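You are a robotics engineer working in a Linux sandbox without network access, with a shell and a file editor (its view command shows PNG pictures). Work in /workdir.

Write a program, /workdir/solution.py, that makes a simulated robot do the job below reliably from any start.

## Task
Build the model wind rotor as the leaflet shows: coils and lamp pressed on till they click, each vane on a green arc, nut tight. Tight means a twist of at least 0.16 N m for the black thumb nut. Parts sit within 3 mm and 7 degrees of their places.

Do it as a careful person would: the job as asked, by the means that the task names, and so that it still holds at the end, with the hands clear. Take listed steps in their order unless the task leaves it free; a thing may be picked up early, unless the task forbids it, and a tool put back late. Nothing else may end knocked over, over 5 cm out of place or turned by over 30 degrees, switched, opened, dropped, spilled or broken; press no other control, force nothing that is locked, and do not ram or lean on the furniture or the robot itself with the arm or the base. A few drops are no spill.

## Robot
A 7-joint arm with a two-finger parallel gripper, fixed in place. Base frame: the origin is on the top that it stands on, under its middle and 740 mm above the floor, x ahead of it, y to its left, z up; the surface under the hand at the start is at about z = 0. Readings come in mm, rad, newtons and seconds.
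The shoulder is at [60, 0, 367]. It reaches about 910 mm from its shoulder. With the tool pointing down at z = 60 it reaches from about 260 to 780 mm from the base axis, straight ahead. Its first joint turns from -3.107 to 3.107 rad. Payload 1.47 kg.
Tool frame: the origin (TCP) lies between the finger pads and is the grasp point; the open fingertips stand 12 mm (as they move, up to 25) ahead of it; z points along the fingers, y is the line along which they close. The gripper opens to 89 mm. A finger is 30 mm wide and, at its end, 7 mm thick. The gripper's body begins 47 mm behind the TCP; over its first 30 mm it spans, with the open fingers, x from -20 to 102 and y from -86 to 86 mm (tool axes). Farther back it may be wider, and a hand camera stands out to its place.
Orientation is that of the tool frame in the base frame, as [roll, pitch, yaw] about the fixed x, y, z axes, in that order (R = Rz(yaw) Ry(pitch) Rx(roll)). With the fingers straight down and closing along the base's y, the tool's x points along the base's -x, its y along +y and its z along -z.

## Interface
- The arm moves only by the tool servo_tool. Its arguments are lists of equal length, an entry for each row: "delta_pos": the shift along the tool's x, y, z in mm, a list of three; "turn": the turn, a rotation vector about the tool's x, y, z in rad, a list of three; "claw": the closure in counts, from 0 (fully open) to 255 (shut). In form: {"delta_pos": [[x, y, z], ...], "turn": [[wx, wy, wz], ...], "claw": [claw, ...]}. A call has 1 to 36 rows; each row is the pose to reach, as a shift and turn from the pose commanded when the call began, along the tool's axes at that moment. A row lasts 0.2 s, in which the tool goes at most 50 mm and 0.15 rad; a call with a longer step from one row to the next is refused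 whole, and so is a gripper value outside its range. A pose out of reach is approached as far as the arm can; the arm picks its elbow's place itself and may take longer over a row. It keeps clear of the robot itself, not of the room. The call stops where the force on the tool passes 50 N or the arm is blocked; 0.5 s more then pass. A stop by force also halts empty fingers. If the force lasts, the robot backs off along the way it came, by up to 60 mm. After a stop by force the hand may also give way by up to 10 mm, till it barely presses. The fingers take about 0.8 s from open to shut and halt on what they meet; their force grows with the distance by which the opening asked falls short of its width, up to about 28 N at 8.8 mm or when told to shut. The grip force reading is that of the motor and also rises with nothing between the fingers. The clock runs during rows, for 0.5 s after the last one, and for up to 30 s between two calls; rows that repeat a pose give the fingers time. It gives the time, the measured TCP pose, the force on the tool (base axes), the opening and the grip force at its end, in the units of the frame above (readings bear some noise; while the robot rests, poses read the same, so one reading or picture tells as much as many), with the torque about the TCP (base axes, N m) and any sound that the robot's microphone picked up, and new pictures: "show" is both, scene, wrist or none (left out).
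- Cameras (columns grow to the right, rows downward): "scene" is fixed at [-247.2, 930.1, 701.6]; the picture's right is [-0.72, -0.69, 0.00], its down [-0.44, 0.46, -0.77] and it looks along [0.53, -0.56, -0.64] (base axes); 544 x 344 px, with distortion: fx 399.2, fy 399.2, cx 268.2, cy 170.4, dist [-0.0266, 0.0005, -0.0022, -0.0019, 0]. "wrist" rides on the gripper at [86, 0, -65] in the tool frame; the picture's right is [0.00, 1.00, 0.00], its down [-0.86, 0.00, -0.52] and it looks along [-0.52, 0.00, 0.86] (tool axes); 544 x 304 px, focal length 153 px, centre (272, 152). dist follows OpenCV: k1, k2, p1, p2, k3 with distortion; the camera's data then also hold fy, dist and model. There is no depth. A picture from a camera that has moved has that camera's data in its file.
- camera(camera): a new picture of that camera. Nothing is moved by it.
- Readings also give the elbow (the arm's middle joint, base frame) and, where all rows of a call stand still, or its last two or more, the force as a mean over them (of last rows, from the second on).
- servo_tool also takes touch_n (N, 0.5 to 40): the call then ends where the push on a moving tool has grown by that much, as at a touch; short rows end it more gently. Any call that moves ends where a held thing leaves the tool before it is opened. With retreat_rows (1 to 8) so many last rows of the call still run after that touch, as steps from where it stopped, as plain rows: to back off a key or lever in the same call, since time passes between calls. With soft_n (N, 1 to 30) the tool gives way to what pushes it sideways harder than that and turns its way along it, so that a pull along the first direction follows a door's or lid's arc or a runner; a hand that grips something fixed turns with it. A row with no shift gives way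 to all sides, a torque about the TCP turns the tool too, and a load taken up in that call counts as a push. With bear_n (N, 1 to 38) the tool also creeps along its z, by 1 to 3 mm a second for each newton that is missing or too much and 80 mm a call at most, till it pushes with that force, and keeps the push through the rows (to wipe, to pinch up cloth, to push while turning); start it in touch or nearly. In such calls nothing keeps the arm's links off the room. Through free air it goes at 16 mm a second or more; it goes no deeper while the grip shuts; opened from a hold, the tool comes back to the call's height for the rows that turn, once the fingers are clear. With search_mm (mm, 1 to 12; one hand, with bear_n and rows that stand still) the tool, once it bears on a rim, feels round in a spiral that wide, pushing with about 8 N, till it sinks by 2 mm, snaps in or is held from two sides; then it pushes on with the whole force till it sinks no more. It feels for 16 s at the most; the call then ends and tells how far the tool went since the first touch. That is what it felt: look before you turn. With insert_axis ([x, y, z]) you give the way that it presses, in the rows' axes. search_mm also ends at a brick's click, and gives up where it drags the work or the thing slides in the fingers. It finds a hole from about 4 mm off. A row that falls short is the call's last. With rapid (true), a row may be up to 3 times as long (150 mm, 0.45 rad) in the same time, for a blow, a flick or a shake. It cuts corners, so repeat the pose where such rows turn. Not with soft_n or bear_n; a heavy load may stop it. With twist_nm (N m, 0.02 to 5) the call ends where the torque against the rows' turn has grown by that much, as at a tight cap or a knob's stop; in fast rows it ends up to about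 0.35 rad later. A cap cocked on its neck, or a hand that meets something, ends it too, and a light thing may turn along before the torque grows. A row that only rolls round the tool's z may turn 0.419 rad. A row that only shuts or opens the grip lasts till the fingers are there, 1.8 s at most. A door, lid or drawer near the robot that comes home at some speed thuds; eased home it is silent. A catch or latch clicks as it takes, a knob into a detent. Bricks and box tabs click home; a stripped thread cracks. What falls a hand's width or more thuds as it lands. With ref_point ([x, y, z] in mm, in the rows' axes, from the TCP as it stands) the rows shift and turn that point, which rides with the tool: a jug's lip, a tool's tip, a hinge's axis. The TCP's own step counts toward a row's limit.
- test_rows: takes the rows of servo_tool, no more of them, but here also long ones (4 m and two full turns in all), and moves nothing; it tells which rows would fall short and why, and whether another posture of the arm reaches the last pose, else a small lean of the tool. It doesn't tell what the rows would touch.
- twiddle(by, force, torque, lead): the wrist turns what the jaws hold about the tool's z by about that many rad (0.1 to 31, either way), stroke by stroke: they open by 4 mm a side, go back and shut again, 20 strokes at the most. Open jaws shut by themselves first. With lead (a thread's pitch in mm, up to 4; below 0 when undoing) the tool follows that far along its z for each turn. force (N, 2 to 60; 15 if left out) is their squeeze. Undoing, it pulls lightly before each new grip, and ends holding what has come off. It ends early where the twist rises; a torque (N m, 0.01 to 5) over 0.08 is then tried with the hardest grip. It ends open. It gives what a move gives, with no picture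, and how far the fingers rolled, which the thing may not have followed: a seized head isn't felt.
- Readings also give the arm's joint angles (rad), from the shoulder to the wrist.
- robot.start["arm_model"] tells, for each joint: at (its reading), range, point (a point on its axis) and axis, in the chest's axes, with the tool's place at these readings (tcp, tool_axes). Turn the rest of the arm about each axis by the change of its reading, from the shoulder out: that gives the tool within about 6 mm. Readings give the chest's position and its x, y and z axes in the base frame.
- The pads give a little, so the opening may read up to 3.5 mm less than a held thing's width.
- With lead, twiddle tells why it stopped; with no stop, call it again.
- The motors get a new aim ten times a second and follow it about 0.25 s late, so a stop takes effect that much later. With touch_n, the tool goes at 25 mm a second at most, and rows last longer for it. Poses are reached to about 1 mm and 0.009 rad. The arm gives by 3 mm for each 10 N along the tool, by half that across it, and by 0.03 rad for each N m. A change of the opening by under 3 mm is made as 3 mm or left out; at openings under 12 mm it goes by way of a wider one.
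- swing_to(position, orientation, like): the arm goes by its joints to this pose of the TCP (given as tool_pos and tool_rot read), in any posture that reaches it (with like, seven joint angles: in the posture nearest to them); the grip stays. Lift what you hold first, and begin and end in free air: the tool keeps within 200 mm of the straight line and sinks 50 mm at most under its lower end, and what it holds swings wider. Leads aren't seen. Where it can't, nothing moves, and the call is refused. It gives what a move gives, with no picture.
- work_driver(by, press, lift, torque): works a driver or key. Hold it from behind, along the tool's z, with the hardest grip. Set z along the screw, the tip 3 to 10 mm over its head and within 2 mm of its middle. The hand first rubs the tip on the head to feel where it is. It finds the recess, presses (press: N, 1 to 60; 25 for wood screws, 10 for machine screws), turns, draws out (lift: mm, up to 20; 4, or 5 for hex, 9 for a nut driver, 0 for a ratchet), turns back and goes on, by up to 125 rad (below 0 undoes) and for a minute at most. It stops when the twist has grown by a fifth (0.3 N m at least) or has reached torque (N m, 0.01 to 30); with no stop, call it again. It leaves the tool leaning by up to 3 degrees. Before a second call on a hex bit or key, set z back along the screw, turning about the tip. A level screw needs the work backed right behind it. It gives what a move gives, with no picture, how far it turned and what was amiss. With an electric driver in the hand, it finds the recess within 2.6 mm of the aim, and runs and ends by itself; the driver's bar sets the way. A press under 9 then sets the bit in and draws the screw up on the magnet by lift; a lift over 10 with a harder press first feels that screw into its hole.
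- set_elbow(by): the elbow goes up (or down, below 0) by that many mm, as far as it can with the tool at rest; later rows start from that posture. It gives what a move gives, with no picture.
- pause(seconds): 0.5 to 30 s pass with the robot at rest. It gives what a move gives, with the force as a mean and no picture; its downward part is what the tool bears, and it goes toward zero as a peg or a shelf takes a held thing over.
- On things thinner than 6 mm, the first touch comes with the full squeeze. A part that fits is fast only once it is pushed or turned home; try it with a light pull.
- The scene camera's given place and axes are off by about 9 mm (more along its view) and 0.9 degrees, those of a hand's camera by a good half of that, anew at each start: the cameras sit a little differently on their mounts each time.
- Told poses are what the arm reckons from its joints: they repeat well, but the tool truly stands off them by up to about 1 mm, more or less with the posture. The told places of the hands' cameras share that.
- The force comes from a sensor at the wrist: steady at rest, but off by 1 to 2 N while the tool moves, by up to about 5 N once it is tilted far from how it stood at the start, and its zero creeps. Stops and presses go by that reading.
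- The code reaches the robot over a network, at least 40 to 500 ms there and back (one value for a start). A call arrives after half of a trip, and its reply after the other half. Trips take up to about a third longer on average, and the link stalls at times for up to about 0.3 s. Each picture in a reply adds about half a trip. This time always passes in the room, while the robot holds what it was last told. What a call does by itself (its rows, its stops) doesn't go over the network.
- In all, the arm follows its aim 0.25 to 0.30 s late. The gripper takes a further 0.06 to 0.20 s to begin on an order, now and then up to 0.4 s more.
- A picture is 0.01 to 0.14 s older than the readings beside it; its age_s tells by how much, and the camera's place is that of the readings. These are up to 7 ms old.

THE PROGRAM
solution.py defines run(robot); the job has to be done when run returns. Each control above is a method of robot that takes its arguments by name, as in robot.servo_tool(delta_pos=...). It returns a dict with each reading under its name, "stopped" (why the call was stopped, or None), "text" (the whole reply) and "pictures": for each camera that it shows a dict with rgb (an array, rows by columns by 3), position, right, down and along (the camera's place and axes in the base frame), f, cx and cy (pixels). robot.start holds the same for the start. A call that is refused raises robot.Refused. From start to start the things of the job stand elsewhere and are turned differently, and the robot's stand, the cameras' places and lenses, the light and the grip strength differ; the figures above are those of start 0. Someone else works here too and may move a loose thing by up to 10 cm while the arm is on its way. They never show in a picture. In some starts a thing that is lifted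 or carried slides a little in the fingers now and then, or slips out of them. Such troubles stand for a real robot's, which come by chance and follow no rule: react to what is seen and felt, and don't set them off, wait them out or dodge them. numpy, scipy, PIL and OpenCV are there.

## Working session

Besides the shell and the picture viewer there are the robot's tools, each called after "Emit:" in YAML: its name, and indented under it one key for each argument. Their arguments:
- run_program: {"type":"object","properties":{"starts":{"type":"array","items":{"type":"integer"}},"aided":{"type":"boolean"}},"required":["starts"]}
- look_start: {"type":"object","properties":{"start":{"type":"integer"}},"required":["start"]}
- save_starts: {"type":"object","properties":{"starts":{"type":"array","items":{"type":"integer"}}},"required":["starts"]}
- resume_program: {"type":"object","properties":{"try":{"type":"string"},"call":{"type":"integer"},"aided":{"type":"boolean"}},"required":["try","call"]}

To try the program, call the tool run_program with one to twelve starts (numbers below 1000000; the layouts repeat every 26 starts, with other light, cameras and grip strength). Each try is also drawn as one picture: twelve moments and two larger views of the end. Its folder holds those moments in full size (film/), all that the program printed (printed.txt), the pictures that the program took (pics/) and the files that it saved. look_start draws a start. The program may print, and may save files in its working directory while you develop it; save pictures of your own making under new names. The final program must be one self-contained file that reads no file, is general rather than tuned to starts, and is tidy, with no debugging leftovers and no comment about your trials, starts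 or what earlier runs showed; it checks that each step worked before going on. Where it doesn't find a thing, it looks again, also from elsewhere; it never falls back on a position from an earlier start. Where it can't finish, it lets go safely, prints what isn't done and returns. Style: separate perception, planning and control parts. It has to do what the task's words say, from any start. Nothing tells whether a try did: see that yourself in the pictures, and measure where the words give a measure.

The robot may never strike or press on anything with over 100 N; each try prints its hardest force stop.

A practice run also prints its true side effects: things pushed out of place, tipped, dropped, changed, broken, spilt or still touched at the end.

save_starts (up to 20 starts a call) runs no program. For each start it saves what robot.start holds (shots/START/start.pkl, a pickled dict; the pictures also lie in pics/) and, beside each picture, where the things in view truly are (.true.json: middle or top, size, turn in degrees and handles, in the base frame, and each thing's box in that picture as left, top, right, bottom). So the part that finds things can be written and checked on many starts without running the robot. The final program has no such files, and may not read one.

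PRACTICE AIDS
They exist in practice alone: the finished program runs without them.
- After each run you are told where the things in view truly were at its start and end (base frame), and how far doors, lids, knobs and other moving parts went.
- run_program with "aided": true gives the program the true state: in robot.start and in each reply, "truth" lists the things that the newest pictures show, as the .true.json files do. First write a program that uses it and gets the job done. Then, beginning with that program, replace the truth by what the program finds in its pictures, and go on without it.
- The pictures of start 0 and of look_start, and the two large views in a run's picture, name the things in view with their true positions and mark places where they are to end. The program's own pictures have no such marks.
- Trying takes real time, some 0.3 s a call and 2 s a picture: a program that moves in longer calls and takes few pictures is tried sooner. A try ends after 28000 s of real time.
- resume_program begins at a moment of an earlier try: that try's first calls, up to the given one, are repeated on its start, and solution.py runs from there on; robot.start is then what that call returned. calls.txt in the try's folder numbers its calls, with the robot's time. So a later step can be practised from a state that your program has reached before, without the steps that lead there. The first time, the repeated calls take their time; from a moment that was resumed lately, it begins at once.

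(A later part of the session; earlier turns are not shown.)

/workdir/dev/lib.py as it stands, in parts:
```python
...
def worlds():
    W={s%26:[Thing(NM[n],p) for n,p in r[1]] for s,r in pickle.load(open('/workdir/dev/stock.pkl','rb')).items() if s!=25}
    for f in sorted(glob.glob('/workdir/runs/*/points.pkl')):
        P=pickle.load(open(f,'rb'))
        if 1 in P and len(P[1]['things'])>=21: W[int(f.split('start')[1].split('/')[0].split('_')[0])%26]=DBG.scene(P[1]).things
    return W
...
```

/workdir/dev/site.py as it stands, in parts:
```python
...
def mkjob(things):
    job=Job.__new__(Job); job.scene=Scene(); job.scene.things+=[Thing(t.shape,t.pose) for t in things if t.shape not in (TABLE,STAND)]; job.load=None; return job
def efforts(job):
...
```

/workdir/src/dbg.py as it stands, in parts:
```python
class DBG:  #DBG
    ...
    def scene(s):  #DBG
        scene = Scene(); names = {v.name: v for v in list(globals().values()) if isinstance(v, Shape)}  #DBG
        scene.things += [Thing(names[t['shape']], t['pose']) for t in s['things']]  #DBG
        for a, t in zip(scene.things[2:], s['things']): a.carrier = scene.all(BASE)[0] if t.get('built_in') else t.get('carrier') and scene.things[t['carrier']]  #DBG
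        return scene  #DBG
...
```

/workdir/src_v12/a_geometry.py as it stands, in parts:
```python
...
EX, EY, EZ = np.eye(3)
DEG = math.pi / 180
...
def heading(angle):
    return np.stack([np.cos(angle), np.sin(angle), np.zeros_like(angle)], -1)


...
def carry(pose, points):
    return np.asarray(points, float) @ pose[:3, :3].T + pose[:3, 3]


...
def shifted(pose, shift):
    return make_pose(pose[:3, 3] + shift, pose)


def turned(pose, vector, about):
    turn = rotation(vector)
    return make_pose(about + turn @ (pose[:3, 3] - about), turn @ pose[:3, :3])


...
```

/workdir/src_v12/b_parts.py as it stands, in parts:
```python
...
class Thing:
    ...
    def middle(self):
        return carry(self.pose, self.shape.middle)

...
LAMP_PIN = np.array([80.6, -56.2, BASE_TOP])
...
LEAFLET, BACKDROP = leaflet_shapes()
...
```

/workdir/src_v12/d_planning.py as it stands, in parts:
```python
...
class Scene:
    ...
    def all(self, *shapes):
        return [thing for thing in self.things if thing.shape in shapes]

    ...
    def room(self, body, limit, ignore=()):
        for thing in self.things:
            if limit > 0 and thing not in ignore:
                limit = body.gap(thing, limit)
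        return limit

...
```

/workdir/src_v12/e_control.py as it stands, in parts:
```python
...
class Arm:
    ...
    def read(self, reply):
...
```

```bash
cd /workdir && cat > /tmp/a.py <<'E'
import sys
exec(open('/workdir/dev/site.py').read().split("if __name__")[0])
W=worlds(); rng=np.random.default_rng(int(sys.argv[1])); t0=time.time(); out=[]
while time.time()-t0<500:
    k=int(rng.integers(26))
    if k in (7,16): continue
    job=mkjob(W[k]); b=job.base; m0=b.middle
    b.pose=shifted(turned(b.pose,EZ*rng.uniform(-10,10)*DEG,b.middle),heading(rng.uniform(0,6.283))*rng.uniform(50,95))
    if job.scene.room(b,3,[b,job.scene.table]+job.scene.all(BACKDROP))<3: continue
    e=efforts(job); out.append((k,b.pose,e))
    if e.max()>1.6: print(k,m0[:2].round(),b.middle[:2].round(),'lamp at',carry(b.pose,LAMP_PIN)[:2].round(),e.round(1),flush=True)
print(len(out),'tried'); pickle.dump(out,open('/workdir/dev/moved%s.pkl'%sys.argv[1],'wb'))
E
(OMP_NUM_THREADS=1 timeout 570 python3 /tmp/a.py 1 > /tmp/o1 2>&1 &) ; OMP_NUM_THREADS=1 timeout 560 python3 /tmp/a.py 2 > /tmp/o2 2>&1; sleep 8; cat /tmp/o1 /tmp/o2 | cut -c1-150
```

```text
13 [305.  76.] [228. 116.] lamp at [161. 188.] [0.5 inf 0.1 0.1 0.1 0.1 0.4 0.4 0.5 0. ]
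25 [ 266. -157.] [ 219. -119.] lamp at [ 150. -189.] [0.2 1.  0.1 0.1 0.1 0.1 inf inf inf 0. ]
19 [ 309. -171.] [ 237. -111.] lamp at [ 275. -202.] [0.2 0.9 0.1 0.1 0.1 0.1 0.7 0.6 inf 0. ]
19 [ 309. -171.] [ 221. -143.] lamp at [ 249. -237.] [0.2 0.5 0.1 0.1 0.1 0.1 0.4 0.4 inf 0. ]
25 [ 266. -157.] [219. -81.] lamp at [ 155. -156.] [0.2 1.  0.1 0.1 0.1 0.1 1.  1.3 inf 0. ]
1 [309.  13.] [234.  68.] lamp at [326. 102.] [0.2 inf 0.1 0.1 0.1 0.1 0.5 0.5 0.7 0. ]
11 [ 313. -180.] [ 254. -129.] lamp at [ 157. -115.] [inf 1.  0.1 0.1 0.1 0.1 0.4 0.4 inf 0. ]
25 [ 266. -157.] [210. -81.] lamp at [ 147. -156.] [0.2 1.  0.1 0.1 0.1 0.1 1.7 inf inf 0. ]
5 [299.  41.] [231. -15.] lamp at [288.  65.] [0.2 0.5 0.1 0.1 0.1 0.1 0.7 0.7 2.9 0. ]
1 [309.  13.] [229.  28.] lamp at [323.  57.] [0.2 inf 0.1 0.1 0.1 0.1 0.7 0.7 2.9 0. ]
4 [ 322. -172.] [ 248. -151.] lamp at [ 287. -241.] [0.2 0.6 0.1 0.1 0.1 0.1 0.4 0.4 inf 0. ]
104 tried
1 [309.  13.] [236.  46.] lamp at [329.  77.] [0.2 inf 0.1 0.1 0.1 0.1 0.6 0.6 1.8 0. ]
13 [305.  76.] [226.  90.] lamp at [145. 147.] [inf 1.  0.1 0.1 0.1 0.1 0.5 0.5 0.7 0. ]
13 [305.  76.] [218. 100.] lamp at [143. 163.] [inf 1.2 0.1 0.1 0.1 0.1 0.5 0.5 0.7 0. ]
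1 [309.  13.] [238.  75.] lamp at [322. 127.] [0.2 inf 0.1 0.1 0.1 0.1 0.4 0.4 0.7 0. ]
5 [299.  41.] [221.  62.] lamp at [281. 140.] [0.2 1.  0.1 0.1 0.1 0.1 0.7 0.7 2.9 0. ]
10 [274. 132.] [194. 123.] lamp at [133.  46.] [inf inf 0.1 0.1 0.1 0.1 0.6 0.6 1.8 0. ]
19 [ 309. -171.] [ 251. -125.] lamp at [ 280. -218.] [0.2 0.6 0.1 0.1 0.1 0.1 0.4 0.4 inf 0. ]
5 [299.  41.] [212.   3.] lamp at [273.  80.] [0.2 0.9 0.1 0.1 0.1 0.1 0.9 0.9 inf 0.1]
25 [ 266. -157.] [ 192. -113.] lamp at [ 130. -189.] [0.2 inf 0.1 0.1 0.1 0.1 inf inf inf 0. ]
24 [ 337. -115.] [269. -96.] lamp at [ 274. -195.] [0.2 1.  0.1 0.1 0.1 0.1 0.4 0.4 inf 0. ]
10 [274. 132.] [208. 123.] lamp at [166.  34.] [0.5 inf 0.1 0.1 0.1 0.1 0.5 0.5 0.7 0. ]
25 [ 266. -157.] [204. -94.] lamp at [ 157. -180.] [0.2 inf 0.1 0.1 0.1 0.1 inf inf inf 0. ]
1 [309.  13.] [238. -14.] lamp at [330.  22.] [0.2 1.1 0.1 0.1 0.1 0.1 0.6 0.6 1.8 0. ]
5 [299.  41.] [244.  -2.] lamp at [293.  83.] [0.2 0.5 0.1 0.1 0.1 0.1 0.5 0.5 1.8 0. ]
103 tried
```

```bash
cd /workdir && cp -r src src_v13 2>/dev/null; ls; wc -l src/*; cat build.sh; cat src/f_task.py
```

```text
build.sh
dev
pics
runs
shots
solution.py
src
src_v1
src_v10
src_v11
src_v12
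src_v13
src_v2
src_v3
src_v4
src_v5
src_v6
src_v7
src_v8
src_v9
start0
v
   179 src/a_geometry.py
   243 src/b_parts.py
   182 src/c_perception.py
   453 src/c_search.py
   208 src/d_planning.py
   321 src/d_qgrips.py
    61 src/dbg.py
   130 src/e_control.py
   468 src/e_worker.py
   399 src/f_task.py
  2644 total
#!/bin/bash
# build.sh : debug build;  build.sh RUN START STEP : resume build (prints the call number);  build.sh final
cd /workdir
L="src/a_geometry.py src/dbg.py $(ls src/[b-z]_*.py)"
if [ "$1" = final ]; then cat ${L/src\/dbg.py/} | grep -v '#DBG' | sed 's/ if not DBG.resume else None//' > solution.py
else cat $L > solution.py
  if [ -n "$3" ]; then python3 dev/resume.py "$@"; fi
fi
python3 -c "import solution" && wc -l solution.py


# ======================================================================================
# The job
# ======================================================================================

SEATS = {BEARING: 22, DISC: 43, WHITE_PLATE: 51, TUBE: 71, GREEN_PLATE: 143, COLLAR: 161, NUT: 170}
ORDER = [LAMP, COIL, BEARING, DISC, WHITE_PLATE, TUBE, VANE, GREEN_PLATE, COLLAR, NUT]
ATTEMPTS, SURE_COST = 16, 1.3
THREAD_START, PITCH, NUT_STROKE, TWIST = 8, 1.25, 2.0, 0.23  # mm above the nut's seat, mm, rad, N m


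class Job(Worker):
    """The leaflet's steps."""

    tight = False

    @property
    def base(self):
        return self.scene.all(BASE)[0]

    # ---- finding the parts

    def map_table(self, views, wanted):
        scene = Scene()
        take_stock(views, scene, FURNITURE)
        if len(scene.all(*FURNITURE)) < len(FURNITURE):
            raise Setback("the base and the boards weren't found")
        vane_board, disc_board = scene.all(VANE_BOARD) + scene.all(DISC_BOARD)
        if vane_board.pose[:3, 0] @ disc_board.pose[:3, 0] < 0:
            disc_board.pose = disc_board.pose @ spin(EZ * math.pi)
        leaflet = find_leaflet(views, scene)
        scene.things += [leaflet, Thing(BACKDROP, leaflet.pose)]
        take_stock(views, scene, wanted)
        self.scene = scene

    def survey(self):
        """Finds everything on the table, and how the camera truly sits on the hand."""
        DBG.tag = 'sweep'  #DBG
        views = [self.view()] + self.sweep()
        take_white(views, [self.scene.stand])
        self.map_table(views, [GREEN_PLATE, WHITE_PLATE])
        marks, screens = self.scene.all(GREEN_PLATE, WHITE_PLATE, BASE), self.scene.all(STAND, LEAFLET)
        fit(marks, views, FLAT, (6, 5, 4, 3, 2), screens, calibrate=True)
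        self.map_table(views, KIT)
        DBG.say('stock', self.camera.error, DBG.stock[-8:])  #DBG
        if not self.scene.all(GREEN_PLATE):
            raise Setback("the green plate wasn't found")
        DBG.tag = 'green'  #DBG
        plate = self.scene.all(GREEN_PLATE)[0]
        close = self.look(plate.top, 110, 1, -20) + self.look(plate.top, 50, 3)
        if not calibrate(plate, best_views(plate, views, screens, 5), close, self.scene.screens(plate)):
            raise Setback("the views of the green plate don't agree")
        DBG.tag = 'base'  #DBG
        self.map_table(views, KIT)
        close = self.look(at_height(self.base.middle, 80), 150, 3)
        fit([self.base], close, FLAT, (5, 4, 3, 2, 1.5), screens)
        face_base(self.base, close)
        if credit(self.base, close, screens) < 0.35:
            raise Setback("the views of the base don't agree")
        for thing in self.scene.all(*KIT):
            self.scene.rest(thing)
        DBG.say('base', place_of(self.base.pose), yaw_of(self.base.pose) / DEG, credit(self.base, close), DBG.error(self.base))  #DBG
        if not any(self.inspect(tube) for tube in self.scene.all(TUBE)):
            self.last_seen[TUBE] = self.scene.all(DISC_BOARD)[0].middle
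            self.locate(TUBE, self.on_shaft(TUBE))

    def locate(self, shape, goal):
        """Looks for a missing part: where it was last seen, over the whole table, and closely round the furniture."""
        places = [self.last_seen[shape]] if shape in self.last_seen else []
        refuted = list(self.phantoms)
        for place in places + [None] + [thing.middle for thing in self.scene.all(*FURNITURE)]:
            if len(self.scene.all(shape)) + bool(self.load and self.load.shape is shape) >= KIT.count(shape):
                break
            DBG.tag = 'again'  #DBG
            views = self.sweep() if place is None else self.look(at_height(place, 10), 160, 3, 40)
            for thing in candidates(views, self.scene, shape, goal)[:3]:
                if sum(apart(thing.middle, point) < 15 for point in refuted) < 2:
                    self.scene.things.append(thing)
                    if self.inspect(thing):
                        return [thing]
                    refuted.append(thing.middle)
        return self.scene.loose(shape)

    def refresh(self, point):
        """Looks again at what is round a point and in the hand, and corrects what is known of it."""
        scene = self.scene
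        DBG.tag = 'refresh'  #DBG
        views = self.look(at_height(point, 10), 160, 2, 40)
        for board in scene.all(VANE_BOARD, DISC_BOARD):
            if apart(board.middle, point) < board.shape.size + 120:
                self.follow(board, views)
        if apart(self.base.middle, point) < BASE.size + 120 and not self.refit(self.base, self.base, views):
            self.check_base()
        for rotor in scene.built(WHITE_PLATE) or scene.built(DISC):
            if apart(rotor.middle, point) < 190 and all(apart(rotor.middle, plate.middle) > 30 for plate in scene.all(GREEN_PLATE)):
                scene.shift(rotor, rotor_turn([rotor] + scene.built(VANE), views, scene.built(TUBE), np.arange(-180, 180, 2) * DEG))
                self.refit(rotor, rotor, views)
                self.align_rotor(views)
        if self.load:
            self.load.pose = self.load.as_taken
            self.check_load(views, True)
        else:
            self.check_round(point, 150, views)

    def align_rotor(self, views):
        """Corrects the rotor's angle by its vanes, once they fill most of the holes that it was told by."""
        vanes = self.scene.built(VANE)
        if len(vanes) > 2:
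            plate = vanes[0].carrier
            turn = rotor_turn([plate] + vanes, views, self.scene.built(TUBE) + self.held_in(views), np.arange(-4, 4.1, 0.4) * DEG)
            self.scene.shift(plate, turn)
            DBG.say('aligned', rotvec(turn)[2] / DEG, DBG.error(plate))  #DBG

    def uncover(self, shape):
        """Takes up a vane under which a small part may lie hidden, and tells whether one could be taken."""
        def room_under(vane):
            return vane.middle[2] + 10 * vane.pose[2, 1] - self.scene.floor(vane.middle)

        for vane in sorted(self.scene.loose(VANE), key=room_under, reverse=True):
            if shape.size < 30 and not vane.upright and self.pick_to_move([vane]):
                self.last_seen[shape] = vane.middle
                return True
        return False

    # ---- getting a part into the hand

    def pick(self, things, grips, goal, most_skew, most_cost=math.inf):
        """Takes whichever of the things is best brought to the goal, and tells whether one could be taken."""
        things = list(things)
        while things:
            options = grasps(self.scene, things, grips, goal, most_skew, most_cost)
            best = next(options, None)
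            if not best:
                return False
            thing = best.thing
            if not thing.views:
                if not self.inspect(thing):
                    self.locate(things[0].shape, goal)
                    raise Surprise("a part was not where it had been")
                continue
            same = (grasp for grasp in options if grasp.thing is thing)
            if any(self.take(grasp, goal) for grasp in itertools.chain([best], itertools.islice(same, 4))):
                return True
            things.remove(thing)
        return False

    def fetch(self, shape, goal):
        """Takes up a part for the goal; if it can't be brought there as it lies, it is first stood up or moved."""
        for _ in range(14):
            if self.load and self.load.goal.anchor is not goal.anchor:
                self.put(self.load.goal)
            if not self.load:
                self.get_at(shape, goal)
            if self.load and self.load.goal.anchor is goal.anchor:
                return
        raise Setback(f"the {shape.name} didn't get into the hand the right way")

    def get_at(self, shape, goal):
        """Takes up a part of this shape, or does something that helps to."""
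        def picked():
            things = self.scene.loose(shape)
            return things and (self.pick(things, GRIPS[shape], goal, 13) or self.pick_to_move(things, goal))

        if not self.scene.loose(shape) and not self.locate(shape, goal):
            if not self.uncover(shape):
                raise Setback(f"the {shape.name} wasn't found")
        elif not picked():
            looks = [self.inspect(thing) for thing in self.scene.loose(shape) if thing in self.scene.things and not thing.views]
            if all(looks) and not (looks and picked() or self.make_room(self.scene.loose(shape))):
                raise Setback(f"the {shape.name} can't be taken")

    def pick_to_move(self, things, goal=None):
        """Takes one of the things to move it, with a sure grip if there is one, and tells whether one could be taken."""
        return any(self.pick(*detour, most_cost) for most_cost in (SURE_COST, math.inf) for detour in detours(self.scene, things, goal))

    def make_room(self, things):
        """Takes up a neighbour of the things to put it aside, or slides one of them; tells whether that could be done."""
        gaps = {other: min(thing.gap(other, 70) for thing in things) for other in self.scene.loose(*KIT) if other not in things}
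        low = [thing for thing in things if thing.top[2] - thing.points[:, 2].min() < 45 and not self.scene.covers(thing)]
        return (any(self.pick_to_move([other]) for other in sorted(gaps, key=gaps.get) if gaps[other] < 70)
                or any(self.pull(thing) for thing in sorted(low, key=lambda thing: remoteness(thing.middle))))

    def set_down(self, failures=0):
        """Stands the load on a free place; failing that, lays it there or lets it go as low as it gets."""
        held = Thing(self.load.shape, self.arm.pose @ self.load.pose)
        ways = [] if self.load_is_askew() else detours(self.scene, [held, Thing(held.shape, lying_poses(held.shape)[0])])
        for _, _, goal, _ in itertools.islice(ways, failures, None):
            if any(goal.ranked(self.scene, self.load, self.arm.holds + PLAY)):
                return self.put(goal)
        spot = place_of(free_spots(self.scene, held.middle)[0])
        any(self.go(pose) for pose in itertools.islice(viewpoints(spot, 110, 0, self.arm.joints), 5))
        self.arm.feel(shifted(self.arm.aim, -EZ * self.arm.aim[2, 3]), 3)
        return self.release(self.arm.pose @ self.load.pose)

    def recover(self, setback, failures):
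        """Gets the hand free after a setback, and finds out how things stand."""
        arm, spot = self.arm, place_of(self.arm.pose)
        dropped = self.load if not arm.holds else None
        if dropped:
            self.load, self.last_seen[dropped.shape] = None, spot
            arm.open_to(GRIPS[dropped.shape][0].width + PLAY)
        elif not isinstance(setback, Surprise):
            self.scene.mishaps.append(arm.pose)
        self.back_off()
        self.refresh(spot)
        if self.load and (failures > 1 or self.load_is_askew()):
            self.set_down(max(0, failures - 2) + (self.load.grip in CHORD_GRIPS))
        if dropped:
            self.locate(dropped.shape, dropped.goal)

    # ---- the steps

    def clear_site(self):
        """Moves aside the parts that could no longer be taken once the rotor stands."""
        if self.load:
            self.set_down()
        for thing in self.scene.loose(TUBE, VANE, COLLAR, NUT):
            later = Scene()
            later.things = self.scene.all(TABLE, STAND, BACKDROP, *FURNITURE) + [Thing(ROTOR, self.base.pose)]
            if apart(thing.middle, self.base.middle) < 260 and thing in self.scene.things:
                if not any(any(grasps(later, *detour)) for detour in detours(later, [thing])) and self.pick_to_move([thing]):
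                    self.put(self.load.goal)

    def install(self, shape, goal):
        """Brings a part to the goal, unless one has come down there already, and returns it."""
        for thing in self.scene.loose(shape) if not self.load else ():
            if goal.seat_of(thing, 4) is not None and (thing.views or self.inspect(thing)) and goal.seat_of(thing) is not None:
                return thing
        self.fetch(shape, goal)
        return self.put(goal)

    def goal_for(self, shape):
        if shape in (LAMP, COIL):
            return self.on_pin(([LAMP_PIN] + COIL_PINS)[len(self.scene.built(LAMP, COIL))])
        return self.on_arcs() if shape is VANE else self.on_shaft(shape)

    def on_pin(self, pin):
        return Goal(self.base, [make_pose(pin) @ turn for turn in turns(24)], PIN_TOP - BASE_TOP, 6)

    def on_shaft(self, shape):
        below = {WHITE_PLATE: DISC, GREEN_PLATE: WHITE_PLATE, COLLAR: GREEN_PLATE, NUT: GREEN_PLATE}.get(shape)
        anchor = self.scene.built(below)[0] if below else self.base
        seats = [make_pose(EZ * (SEATS[shape] - anchor.pose[2, 3])) @ turn for turn in turns(4 if shape in (WHITE_PLATE, GREEN_PLATE) else 24)]
        return Goal(anchor, seats, SHAFT_TOP - SEATS[shape], 15 if shape is BEARING else 0)

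    def on_arcs(self):
        plate = self.scene.built(WHITE_PLATE)[0]
        seats = [turn @ make_pose((SLOT, 0, PLATE + VANE_END)) for turn in turns(4)]
        free = [seat for seat in seats if all(apart(place_of(plate.pose @ seat), vane.middle) > 20 for vane in self.scene.built(VANE))]
        return Goal(plate, free, PIN_LENGTH)

    def review(self, part, goal):
        """Looks where the goal's anchor is now, with the part that was put on it, and returns the views."""
        seat = inverse(goal.anchor.pose) @ part.pose
        views = self.check_base()
        self.refit(goal.anchor, goal.anchor, views)
        part.pose = goal.anchor.pose @ seat
        return views

    def clip_on(self, shape, goal):
        part = self.install(shape, goal)
        if not self.arm.clicks:
            self.review(part, goal)
            self.press(part)
        part.carrier, self.arm.clicks = goal.anchor, 0

    def stack(self, shape, goal):
        """Puts a part on the rotor, and looks whether it has come to sit in its place."""
        part, scene = self.install(shape, goal), self.scene
        views, others = self.review(part, goal), scene.screens(part)
        seen, tilt = Thing(shape, part.pose), 0.05 if shape is GREEN_PLATE else 1e-4
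        fit([seen], views, [0.5, 0.5, 10, tilt, tilt, 0.5], (5, 4, 3, 2, 1.5), others)
        DBG.note(thing=seen.pose, shape=shape.name)  #DBG
        DBG.say('review', credit(seen, views, others), seen.middle - part.middle, wrap(yaw_of(seen.pose) - yaw_of(part.pose)) / DEG, DBG.error(part), 'tilt', angle_between(seen.pose[:3, 2], EZ) / DEG)  #DBG
        seat = goal.seat_of(seen)
        if seat is None or credit(seen, views, others) < (0.3 if shape is VANE else 0.4):
            part.pose, part.views = seen.pose, []
            raise Setback(f"the {shape.name} doesn't sit in its place")
        part.pose, part.carrier = make_pose(at_height(place_of(seen.levelled), seat[2, 3]), seen.levelled), goal.anchor
        if shape is VANE:
            part.pose = seat
            self.align_rotor(views)
            self.check_round(self.base.middle, 80, views, part)

    def start_nut(self, shape, goal):
        """Turns the nut onto its thread under a light press, and tries it with a light pull."""
        arm = self.arm
        self.fetch(shape, goal)
        target = self.bring(goal)
        for share in 0.5, 1:
            arm.roll(share * (-NUT_STROKE - arm.joints[6]))
        self.hover(make_pose(place_of(target), arm.pose @ self.load.pose), goal.rise + 4)
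        self.enter(target, THREAD_START, 3.5)
        for _ in range(2):
            arm.roll(NUT_STROKE, bear_n=5, twist_nm=0.15)
        pose = arm.pose @ self.load.pose
        arm.feel(shifted(arm.pose, EZ * 5), 3, 8)
        DBG.say('started', place_of(pose) - place_of(target), self.height_over(target), arm.force, arm.joints[6])  #DBG
        if self.height_over(pose) > 2.5:
            raise Setback("the nut didn't take the thread")
        self.release(pose, 0).carrier = goal.anchor

    def tighten(self):
        """Spins the nut down till it takes the twist."""
        arm, nut, grip = self.arm, self.scene.built(NUT)[0], GRIPS[NUT][0]
        arm.claw = None
        arm.open_to(grip.width + PLAY)
        options = sorted(all_grasps(nut, [grip], 0), key=lambda grasp: difference(arm.pose, grasp.pose)[1])
        grasp = next((grasp for grasp in options if posture(grasp.pose) is not None and self.go(grasp.above(25))), None)
        if not grasp or not arm.feel(grasp.pose, 3):
            raise Setback("the fingers didn't get round the nut")
        for _ in range(6):
            arm.act("twiddle", by=13, force=15, torque=TWIST, lead=PITCH)
            stop, rolled = arm.reply["stopped"] or "", arm.reply["fingers rolled"]
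            way = max(0, nut.pose[2, 3] - SEATS[NUT] - PITCH * rolled / (2 * math.pi))
            nut.pose = flat_pose(at_height(nut.middle, SEATS[NUT] + way))
            DBG.say('twiddled', way, place_of(arm.pose @ inverse(grip.pose)), arm.force, arm.opening)  #DBG
            self.tight = "torque asked" in stop and way < 3
            if self.tight:
                return self.rise_from(nut)
            if stop or not arm.feel(make_pose(place_of(grasp.pose), arm.pose), 3):
                break
        raise Setback("the nut didn't run down its thread and get tight")

    def turn_rotor(self, goal):
        """Turns the rotor by one of its vanes, if the free arcs are hard to reach as it stands."""
        arm, disc = self.arm, self.scene.built(DISC)[0]
        for grasp, angle in itertools.islice(turnings(self.scene, goal), 5):
            if self.seize(grasp):
                start = arm.pose
                arm.follow([turned(start, EZ * part, disc.middle) for part in np.linspace(0, angle, 13)[1:]], 25, touch_n=8)
                DBG.say('turned', angle / DEG, rotvec(arm.pose @ inverse(start))[2] / DEG, arm.force)  #DBG
                self.scene.shift(disc, turned(np.eye(4), EZ * rotvec(arm.pose @ inverse(start))[2], disc.middle))
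                arm.open_to(grasp.opening)
                self.rise_from(grasp.thing)
                self.refresh(disc.middle)
                return

    def lacking(self):
        """The parts that are still to be built in, in the leaflet's order."""
        return [shape for shape in ORDER for _ in range(KIT.count(shape) - len(self.scene.built(shape)))]

    def add_next(self):
        shape = self.lacking()[0]
        if shape is VANE and not self.load:
            self.turn_rotor(self.on_arcs())
        {LAMP: self.clip_on, COIL: self.clip_on, NUT: self.start_nut}.get(shape, self.stack)(shape, self.goal_for(shape))

    def build(self):
        if DBG.restore(self): self.survey = self.clear_site = lambda: 0  #DBG
        DBG.checkpoint(self, -1, 'survey')  #DBG
        self.persist(self.survey)
        DBG.checkpoint(self, 0, 'clear')  #DBG
        self.persist(self.clear_site)
        if DBG.trial: return DBG.trial(self)  #DBG
        for _ in range(2 * len(KIT)):
            if self.lacking():
                DBG.checkpoint(self, 17 - len(self.lacking()), self.lacking()[0].name)  #DBG
                self.persist(self.add_next)
        if not self.lacking():
            self.persist(self.tighten)

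    def withdraw(self):
        """Puts down what the hand still holds, and raises it."""
        if self.arm.holds:
            self.set_down()
        self.load = None
        if not any(self.go(arm_chain(high_posture(self.arm.joints, radius))[1]) for radius in (300, 380, 460)):
            self.back_off()

    def persist(self, work):
        """Does a piece of work, and tries again after setbacks."""
        setback, failures = None, 0
        for _ in range(ATTEMPTS):
            try:
                if setback and self.scene.all(BASE):
                    self.recover(setback, failures)
                work()
                self.scene.mishaps.clear()
                return
            except (Setback, self.arm.robot.Refused) as error:
                DBG.say('SETBACK', error)  #DBG
                print("Setback:", error)
                setback, failures = error, failures + 1 if self.arm.holds else 0
        raise Setback(setback)


def run(robot):
    job = Job(robot)
    for work in job.build, functools.partial(job.persist, job.withdraw):
        try:
            work()
        except Exception as error:  # whatever went wrong, the hand is to end empty and clear
            print("Giving up:", error)
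            import traceback; traceback.print_exc(limit=-4)  #DBG
        finally: DBG.checkpoint(job, 17, 'end'); DBG.save()  #DBG
    lacking = ", ".join(shape.name for shape in job.lacking())
    print(f"Not built in: {lacking}." if lacking else "The rotor is built." if job.tight else "The nut isn't tight.")
```

```bash
cd /workdir && cat src/e_worker.py
```

```text
MOST_MOVE, MOST_DRAG = 110, 60  # how far someone else may move a thing, and the hand a board
LOOKALIKES = {COIL: NUT, NUT: COIL, LAMP: BEARING, BEARING: LAMP}


class Load(Thing):
    """A part in the hand, posed in the tool's frame, with its grip and the goal it was taken for."""

    def __init__(self, shape, pose, grip, goal):
        super().__init__(shape, pose)
        self.as_taken, self.grip, self.goal = pose, grip, goal


class Worker:
    """The skills that the job is made of: going, looking, taking and putting."""

    def __init__(self, robot):
        self.arm, self.scene = Arm(robot), Scene()
        self.load, self.last_seen, self.phantoms = None, {}, []
        self.camera = Camera(robot.start["pictures"]["wrist"], self.arm.pose) if not DBG.resume else None

    # ---- going

    def glide(self, goal):
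        """Goes straight to the pose, feeling its way where the room is tight."""
        arm = self.arm
        way = steps(arm.aim, goal, 15, 0.1) if max(np.divide(difference(arm.aim, goal), (1, 0.01))) > 1 else []
        speed = 40 if goal[2, 3] < arm.aim[2, 3] - 10 else 120
        for roomy, poses in itertools.groupby(way, lambda pose: self.scene.is_free([pose], arm.opening, self.load, 14)):
            *_, last = poses
            if not (arm.follow([last], speed) if roomy else arm.feel(last, 7)):
                DBG.say('STOPPED', roomy, place_of(arm.pose), arm.pose[:3, 0], arm.pose[:3, 2], place_of(goal), arm.force, DBG.nearest(self.scene, arm.pose, arm.opening, self.load))  #DBG
                raise Setback("the arm was stopped on its way")

    def go(self, goal, may_unwind=True):
        """Goes to the pose, and tells whether there was a way."""
        arm = self.arm
        shift, turn = difference(arm.aim, goal)
        way = steps(arm.aim, goal, 15, 0.1)
        if shift < 100 and turn < 0.7 and self.scene.is_free(way, arm.opening, self.load, 6) and arm.reaches(way):
            self.glide(goal)
            return True
        route = self.scene.route(arm.aim, goal, arm.opening, self.load)
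        if route is None:
            DBG.say('no route', place_of(goal), DBG.why(self.scene, arm.aim, goal, arm.opening, self.load))  #DBG
            return False
        way_out, legs, (corner, _) = route
        for pose in way_out:
            self.glide(pose)
        if may_unwind and self.unwind():
            return self.go(goal, False)
        if not all(arm.cross(leg) for leg in legs) or not arm.reaches([corner, goal]):
            return False
        self.glide(corner)
        self.glide(goal)
        return True

    def unwind(self):
        """Brings the elbow up again if the arm has swung it aside, and tells whether it had."""
        arm = self.arm
        usual = posture(arm.aim)
        if usual is None or abs(arm.joints - usual)[2:5].max() < 1.2:
            return False
        for way_out in self.scene.exits(arm.aim, arm.opening, self.load)[:3]:
            if arm.reaches(list(way_out)):
                self.glide(way_out[1])
        DBG.say('UNWIND', arm.joints, usual, len(self.scene.way_back(arm.joints, arm.opening, self.load)))  #DBG
        for joints in self.scene.way_back(arm.joints, arm.opening, self.load)[1::2]:
            with contextlib.suppress(arm.robot.Refused):
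                arm.swing(arm_chain(joints)[1], joints)
                DBG.say('unwound', arm.joints)  #DBG
        return True

    def back_off(self):
        """Goes back the way the tool came, till it has some room."""
        arm = self.arm
        for pose in [shifted(arm.pose, EZ * 12)] + arm.trail[::-1] + [make_pose(at_height(place_of(arm.trail[0]), CEILING), arm.trail[0])]:
            if pose[2, 3] > arm.pose[2, 3] - 1:
                arm.feel(pose, 12)
                if self.scene.is_free([arm.pose], arm.opening, self.load, 6):
                    return

    # ---- looking

    def view(self):
        return View(self.camera, self.arm.picture(), self.arm.opening)

    def held_in(self, views):
        return [Thing(self.load.shape, view.tool @ self.load.pose) for view in views if self.load]

    def look(self, point, height, count, offset=45):
        """Views of the point from different sides."""
        views = []
        for least in [80 * DEG] * count + [25 * DEG] * count:
            for pose in viewpoints(point, height, offset, self.arm.joints) if len(views) < count else ():
                if (all(difference(pose, view.tool)[1] > least for view in views)
                        and self.scene.is_free([pose], self.arm.opening, self.load, ROUTE_MARGIN + 2) and self.go(pose)):
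                    views.append(self.view())
                    break
        if not views and point[2] + height < 270:
            return self.look(point, height + 50, count, offset)
        if not views:
            raise Setback("there is no place to look from")
        return views

    def sweep(self):
        """Views of the whole table from high up."""
        arm, views = self.arm, []
        side, here = math.copysign(math.pi / 2, -arm.joints[6]), azimuth(place_of(arm.pose) - SHOULDER)

        def post(angle):
            return tool_down(at_height(SHOULDER + heading(angle) * (420 if angle > 1.4 else 380), 290), angle + side)

        if arm.pose[2, 3] > 250 and not self.scene.all(BASE):
            arm.cross([post(here)])
        for angle in np.arange(100, -126, -25)[::1 if here > -0.2 else -1] * DEG:
            if self.go(post(angle)):
                views.append(self.view())
        return views

    def forget(self, thing):
        self.scene.things.remove(thing)
        self.last_seen[thing.shape] = thing.middle

    def inspect(self, thing):
        """Looks closely at a loose thing, corrects what is known of it, and tells whether it is what it seemed."""
        scene, supposed = self.scene, thing.shape
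        DBG.tag = 'inspect'  #DBG
        views, others = self.look(thing.top - EZ * 6, 60, 2), scene.screens(thing)
        for board in scene.all(VANE_BOARD, DISC_BOARD):
            if thing.gap(board, 30) < 30:
                self.refit(board, board, views)
        standing = thing.pose if thing.upright else make_pose(at_height(thing.middle, scene.floor(thing.middle)))
        other = LOOKALIKES.get(supposed)
        guesses = [thing, Thing(other, standing)] if len(scene.built(other)) < KIT.count(other) else [thing]
        score, seen = max((close_fit(guess, views, others) for guess in guesses), key=lambda found: found[0])
        DBG.say('inspect', thing.shape.name, '->', seen.shape.name, score, seen.middle, seen.middle - thing.middle, 'level' if seen.level else '', DBG.error(seen))  #DBG
        DBG.note(thing=seen.pose, shape=seen.shape.name)  #DBG
        if score < 0.33 or norm(seen.middle - thing.middle) > 40:
            self.forget(thing)
            return False
        thing.shape, thing.pose, thing.views, thing.credit = seen.shape, seen.pose, views, score
        if seen.shape is not supposed and len(scene.all(seen.shape)) > KIT.count(seen.shape):
            surplus = min(scene.loose(seen.shape), key=lambda rival: (rival.credit, apart(rival.middle, thing.middle)))
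            surplus.shape, surplus.views, surplus.credit = supposed, [], 0.0
            if surplus is thing:
                scene.things.remove(thing)
                return False
        scene.rest(thing)
        self.check_round(thing.middle, 90, views, thing)
        return seen.shape is supposed

    def check_round(self, point, radius, views, spared=None):
        """Corrects the poses of the loose parts and the vanes round a point, and finds vanes that have moved."""
        scene = self.scene
        for thing in scene.loose(*GRIPS) + scene.built(VANE):
            others = scene.screens(thing)
            clear = [view for view in views if view.shows(thing.points, others).mean() > 0.6]
            if clear and thing is not spared and apart(thing.middle, point) < radius:
                score, seen = settle(thing.shape, [thing.pose], clear, FLAT if thing.level else FREE, others)
                if score < .5 or norm(seen.middle - thing.middle) > 3: DBG.say('round', thing.shape.name, len(clear), score, seen.middle - thing.middle, DBG.error(seen))  #DBG
                if spared and thing.views and score > 0.45 and norm(seen.middle - thing.middle) < 2.5:
                    continue
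                thing.views = []
                if score < 0.25 or thing.shape is VANE and not thing.upright and (score < 0.4 or norm(seen.middle - thing.middle) > 7):
                    self.forget(thing)
                elif len(clear) > 1 and score > 0.45 and not thing.carrier:
                    thing.pose = seen.pose
                    scene.rest(thing)
        take_stock(views, scene, 4 * [VANE])

    def refit(self, thing, mark, views):
        """Follows a thing that may have been nudged, by the edges of a mark on it; tells whether the mark is seen."""
        others = self.scene.screens(thing) + self.held_in(views)
        seen = Thing(mark.shape, mark.pose)
        fit([seen], views, FLAT * [0.2, 0.2, 1, 1, 1, 0.02 if mark.shape is VANE_HOLES else 0.2], (6, 4, 3, 2, 1.5), others)
        score = credit(seen, views, others)
        DBG.say('refit', mark.shape.name, credit(mark, views, others), score, seen.middle - mark.middle, wrap(yaw_of(seen.pose) - yaw_of(mark.pose)) / DEG, DBG.error(seen))  #DBG
        gain = 0.33 if mark.shape is BASE and len(views) == 1 else 0.04 * min(3, norm(seen.middle - mark.middle))
        if score > max(0.45, credit(mark, views, others) + gain):
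            self.scene.shift(thing, seen.pose @ inverse(mark.pose))
        return score > 0.33

    def follow(self, thing, views):
        """Follows the base or a board that may have been slid; tells whether it is seen."""
        riders = self.scene.built(*KIT) if thing.shape is BASE else []
        motion = track([thing] + riders, views, MOST_MOVE if thing.shape is BASE else MOST_DRAG)
        if motion is not None:
            self.scene.drag(thing, motion)
        return self.refit(thing, thing, views)

    def check_base(self):
        """Looks where the base is now, and returns the views."""
        base = self.scene.all(BASE)[0]
        DBG.tag = 'review'  #DBG
        for height, count in (140, 2), (210, 3), (150, 3):
            views, before = self.look(at_height(base.middle, 80), height, count), base.middle
            if self.follow(base, views) and apart(base.middle, before) < 10:
                return views
        raise Setback("the base isn't where it was")

    # ---- taking and putting

    def straddle(self, grasp, aside):
        """Lowers the open fingers round a thing, that far off its middle, and tells whether they got down."""
        def above(distance):
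            return grasp.above(distance) @ make_pose(EY * aside)

        arm = self.arm
        if grasp.opening > WIDEST:
            arm.feel(above(16), 3)
            arm.trim(above(16))
        if arm.feel(above(4), 3) and arm.feel(above(0 if grasp.thing.upright else -2), 3, 8):
            return True
        DBG.say('touched', aside, place_of(arm.pose) - place_of(grasp.pose), arm.force, arm.reply['torque'])  #DBG
        down = arm.pose[2, 3] - grasp.pose[2, 3] <= 3.5
        arm.move(shifted(arm.pose, EZ * 0.7))
        return down

    def seize(self, grasp):
        """Shuts the fingers on a thing, and tells whether the arm could get there."""
        arm, thing, grip, others = self.arm, grasp.thing, grasp.grip, self.scene.screens(grasp.thing)
        arm.open_to(grasp.opening)
        if not self.go(grasp.above(45)) or not arm.reaches([grasp.pose]):
            return False
        DBG.tag = 'pre'  #DBG
        view = self.view()
        fit([thing], thing.views + [view], FLAT if thing.level else FREE, (3, 2, 1.5), others)
        DBG.say('pre', agreement(thing, view, others), DBG.error(thing), arm.joints, 'cost', grasp.cost, grip.cost)  #DBG
        DBG.note(thing=thing.pose, shape=thing.shape.name)  #DBG
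        if agreement(thing, view, others) < 0.2 and view.shows(thing.points, others).mean() > 0.5:
            thing.views = []
            raise Surprise(f"the {thing.shape.name} is no longer where it was")
        arm.trim(grasp.above(40))
        if not any(self.straddle(grasp, aside) for aside in ((0, 1.4, -1.4) if grip in END_GRIPS else [0])):
            raise Setback(f"the fingers met something on their way to the {thing.shape.name}")
        off = inverse(arm.pose) @ grasp.pose
        grasp.held = make_pose(place_of(off) * [1, 0, 1], rotation(rotvec(off) * EY)) @ inverse(grip.pose)
        arm.open_to(0)
        DBG.say('gripped', arm.opening, place_of(off), arm.force)  #DBG
        if not grip.width - 4.5 < arm.opening < grasp.opening - PLAY + 2.5:
            if arm.opening < grip.width / 2:
                self.forget(thing)
                self.phantoms.append(thing.middle)
            arm.open_to(max(grasp.opening, arm.opening + PLAY))
            raise Setback(f"the fingers missed the {thing.shape.name}")
        return True

    def take(self, grasp, goal):
        """Takes a thing up, and tells whether the arm could get there."""
        if not self.seize(grasp):
            return False
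        self.scene.things.remove(grasp.thing)
        for neighbour in self.scene.screens(grasp.thing):
            neighbour.views = []
        self.load, self.arm.holds = Load(grasp.thing.shape, grasp.held, grasp.grip, goal), grasp.grip.width
        self.lift()
        return True

    def lift(self):
        """Raises the load till it is clear of what it lay on or sat round."""
        arm = self.arm
        ends = column(arm.aim, range(25, 200, 10))
        end = next((pose for pose in ends if self.scene.room(Thing(self.load.shape, pose @ self.load.pose), 4) >= 4), ends[0])
        if not arm.feel(end, 15):
            raise Setback(f"the {self.load.shape.name} didn't come up")

    def check_load(self, views, may_tip):
        """Corrects the load's pose if the views show that it has slid in the fingers."""
        others = self.scene.screens(self.held_in(views)[0])
        self.load.pose = held_pose(self.load, views, others, may_tip and self.load.shape.size > 30)

    def load_is_askew(self):
        """Whether the load has turned between the pads, as their opening tells."""
        return self.arm.opening < self.load.grip.width - 5.5

    def bring(self, goal):
        """Carries the load to just above where it meets the goal, and returns the pose at which it is to end."""
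        arm, anchor = self.arm, goal.anchor
        for _, seat in itertools.islice(goal.ranked(self.scene, self.load, arm.holds + PLAY), 6):
            end = anchor.pose @ seat @ inverse(self.load.pose)
            if self.go(shifted(end, EZ * (goal.rise + 10))):
                if self.load_is_askew():
                    raise Surprise(f"the {self.load.shape.name} has turned in the fingers")
                DBG.tag = 'over'  #DBG
                view = self.view()
                self.check_load([view], self.load.grip not in TOP_GRIPS)
                if anchor.shape is VANE_BOARD:
                    self.refit(anchor, Thing(VANE_HOLES, anchor.pose @ seat), [view])
                elif anchor.shape is not TABLE and not self.refit(anchor, anchor, [view]) and len(self.scene.mishaps) < 2:
                    raise Setback(f"the {anchor.shape.name} isn't where it was")
                descent = column(anchor.pose @ seat @ inverse(self.load.pose), np.linspace(goal.rise, goal.drop, 6))
                if self.scene.is_free(descent, arm.opening, None, 0.1) and arm.reaches(descent):
                    self.hover(anchor.pose @ seat, goal.rise + 4)
                    return anchor.pose @ seat
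                DBG.say('descent not free', [DBG.nearest(self.scene, p, arm.opening) for p in descent])  #DBG
        raise Setback(f"there is no way to the {self.load.shape.name}'s place")

    def hover(self, target, height):
        self.arm.trim(shifted(target, EZ * height) @ inverse(self.load.pose))

    def height_over(self, target):
        return (self.arm.pose @ self.load.pose)[2, 3] - target[2, 3]

    def sink(self, target, height, force, speed=25):
        """Lowers the load to that high above the target, and tells whether it got there untouched."""
        arm = self.arm
        free = arm.feel(shifted(arm.aim, EZ * (height - self.height_over(target))), force, speed)
        DBG.say('sink', height, free, place_of(arm.pose @ self.load.pose) - place_of(target), arm.force)  #DBG
        return free

    def enter(self, target, height, leeway, twists=(0, 0)):
        """Lowers the load to that height, give or take the leeway; where it is held up, feels for the way."""
        arm, start = self.arm, self.height_over(target)
        for twist in twists:
            if twist:
                self.hover(target @ spin(EZ * twist * DEG), self.height_over(target) + 3)
            before = math.inf
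            while self.height_over(target) < before - 6:
                before = self.height_over(target)
                self.sink(target, height - 1.5, 3, 25 if before > height + 30 else 10)
                if self.height_over(target) > height + leeway:
                    arm.search(6, 4)
                    DBG.say('search', place_of(self.arm.pose @ self.load.pose) - place_of(target), self.arm.force)  #DBG
                if apart(place_of(arm.pose @ self.load.pose), place_of(target)) > 7.5:
                    arm.feel(shifted(arm.aim, EZ * (start - self.height_over(target))), 8)
                    raise Setback(f"the {self.load.shape.name} went down beside its place")
                if self.height_over(target) <= height + leeway:
                    return
        raise Setback(f"the {self.load.shape.name} didn't go on")

    def plug(self, target, offsets, leeway=2.4):
        """Sets the load down at one offset after another; returns how many it took till the pins went home, else 0."""
        def probe(offset):
            if heights:
                self.arm.feel(shifted(self.arm.aim, EZ * (PIN_LENGTH + 2)), 8)
                self.hover(target @ offset, self.height_over(target))
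            for force in 3, 7:
                if self.height_over(target) > 1.2:
                    self.sink(target, -2, force, 8)
            return self.height_over(target)

        heights = []
        for offset in offsets:
            heights.append(probe(offset))
            home = max(leeway, np.median(heights) - 4.4 if len(heights) > 2 else 0)
            if heights[-1] < home or min(heights) < home and probe(offsets[np.argmin(heights)]) < home:
                return len(heights)
        return 0

    def stand(self, target):
        """Sets a vane that is held by its posts into a holder; it may tip on the way, which only a look tells."""
        probes = self.plug(target, CHORD_PROBES)
        if not probes:
            raise Setback("the vane's pins didn't find the holder")
        DBG.tag = 'seated'  #DBG
        if probes > 1 and settle(VANE, [target], [self.view()], [2, 2, 0.3, 0.002, 0.002, 0.02], reach=3)[0] < 0.4:
            raise Setback("the vane doesn't stand in its holder")

    def plant(self, target):
        """Sets a vane that is held by its top into its holes; if it misses them, looks how it sits in the fingers."""
        if not self.plug(target, TOP_PROBES[:1]):
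            self.arm.feel(shifted(self.arm.aim, EZ * 12), 8)
            DBG.tag = 'hanging'  #DBG
            self.load.pose = hanging_vane(self.load, self.view(), self.scene.screens(Thing(VANE, target)))
            off = inverse(self.load.as_taken) @ self.load.pose; DBG.note(load=self.load.pose); DBG.say('hanging', place_of(off), rotvec(off) / DEG, DBG.error(Thing(VANE, self.arm.pose @ self.load.pose)))  #DBG
            self.hover(target, self.height_over(target))
            if not self.plug(target, TOP_PROBES):
                raise Setback("the vane's pins didn't find their holes")

    def cap(self, target):
        """Lowers the green plate along the shaft onto the vanes' pins; between tries, looks how it sits in the fingers."""
        self.enter(target, PIN_LENGTH + 6, 4)
        target = make_pose(at_height(place_of(self.arm.pose @ self.load.pose), target[2, 3]), target)
        for count, leeway in (1, 1.3), (5, 1.3), (len(PLATE_PROBES), 2.4):
            if self.plug(target, PLATE_PROBES[:count], leeway):
                return
            self.arm.search(6, 2)
            DBG.say('search', place_of(self.arm.pose @ self.load.pose) - place_of(target), self.arm.force)  #DBG
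            if self.height_over(target) < leeway:
                return
            self.arm.feel(shifted(self.arm.aim, EZ * (PIN_LENGTH + 2)), 8)
            self.check_load([self.view()], True)
            self.hover(target, self.height_over(target))
        raise Setback("the green plate didn't go on the vanes' pins")

    def release(self, pose, ease=0.8):
        """Lets go of the load, which is to come to rest at this pose, and rises clear of it."""
        arm, thing = self.arm, Thing(self.load.shape, pose)
        arm.send([shifted(arm.pose, EZ * ease)])
        opening, arm.holds, self.load = arm.holds + PLAY, 0, None
        self.scene.things.append(thing)
        arm.open_to(opening)
        self.rise_from(thing)
        return thing

    def rise_from(self, thing):
        arm = self.arm
        tips = carry(arm.pose, [(x, 0, finger_tip(arm.opening)) for x in (15, -15)])[:, 2].min()
        if not arm.feel(shifted(arm.aim, EZ * max(10, thing.top[2] - tips + 10)), 7):
            raise Setback("the fingers caught on something")

    def put(self, goal):
        """Puts the load on one of the goal's seats, and returns it as a thing of the scene."""
        target, shape = self.bring(goal), self.load.shape
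        if goal.anchor is self.scene.table:
            self.sink(target, -8, 3)
        elif shape is WHITE_PLATE:
            self.enter(target, 25, 8)
            self.hover(target, self.height_over(target))
            self.enter(target, 0, 6, (0, 1.5, -1.5, 3, -3))
        elif shape is GREEN_PLATE:
            self.cap(target)
        elif self.load.grip in TOP_GRIPS:
            self.plant(target)
        elif shape is VANE:
            self.stand(target)
        else:
            self.enter(target, goal.drop, 2.7 if goal.rise < 20 else 7)
        return self.release(target)

    def pull(self, thing):
        """Slides a thing to a handier place under the shut fingers, and tells whether there was a way to."""
        arm = self.arm
        for pose, corner, shift in pulls(self.scene, thing):
            arm.open_to(0)
            if self.go(shifted(pose, EZ * 15)) and arm.reaches([pose, shifted(pose, corner), shifted(pose, shift)]):
                DBG.say('pull', place_of(pose), pose[:3, 2], corner, shift)  #DBG
                way = [pose] + steps(pose, shifted(pose, corner), 35, 1) + steps(shifted(pose, corner), shifted(pose, shift), 35, 1)
                rest = arm.force
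                arm.bear_down(pose[2, 3] - 22)
                start = arm.pose
                for step in np.diff([place_of(point) for point in way], axis=0):
                    DBG.say('pressing', place_of(arm.pose) - place_of(pose), arm.force)  #DBG
                    pressing = arm.force[2] - rest[2] > 1.2 or arm.bear_down(start[2, 3] - 7.5)
                    if not pressing or step.any() and not arm.feel(shifted(arm.aim, step), 15):
                        break
                DBG.say('pulled', place_of(arm.pose) - place_of(pose), arm.force)  #DBG
                thing.pose, thing.views = shifted(thing.pose, at_height(place_of(arm.pose) - place_of(start), 0)), []
                self.rise_from(thing)
                return True
        return False

    def press(self, thing):
        """Presses the thing down with the fingertips till it clicks; on a coil they stand apart, either side of its bore."""
        arm, top, opening = self.arm, shifted(thing.pose, EZ * (thing.shape.height + 2)), 7 if thing.shape is COIL else 0
        poses = [(finger.cost, top @ turn @ finger.pose) for finger in PRESSING for turn in turns(24)]
        options = best_first(poses, lambda pose: 0.3 * difference(arm.pose, pose)[1] + effort(self.scene, column(pose, (-3, 15)), opening, [thing]))
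        arm.open_to(opening)
        for pose in itertools.islice(options, 6):
            if self.go(shifted(pose, EZ * 8)) and arm.reaches([shifted(pose, -EZ * 15)]):
                break
        else:
            raise Setback(f"there is no way to press the {thing.shape.name}")
        arm.trim(shifted(pose, EZ * 4))
        rest = arm.force
        arm.feel(shifted(pose, -EZ * 5), 3)
        while not arm.clicks and arm.force[2] - rest[2] < 42 and arm.pose[2, 3] > pose[2, 3] - 6:
            sideways = 0.7 * (place_of(pose) - place_of(arm.pose)) + 0.1 * (arm.force - rest)
            if not arm.send([shifted(arm.aim, at_height(sideways, -1.5))]):
                break
        DBG.say('press', place_of(arm.pose) - place_of(pose), arm.force - rest, pose[2, 2], arm.opening)  #DBG
        arm.move(pose, 15)
        DBG.say('unloaded', place_of(arm.pose) - place_of(pose), arm.force - rest, arm.opening)  #DBG
        arm.move(shifted(pose, EZ * 15), 12)
        if not arm.clicks:
            raise Setback(f"the {thing.shape.name} didn't click")
```

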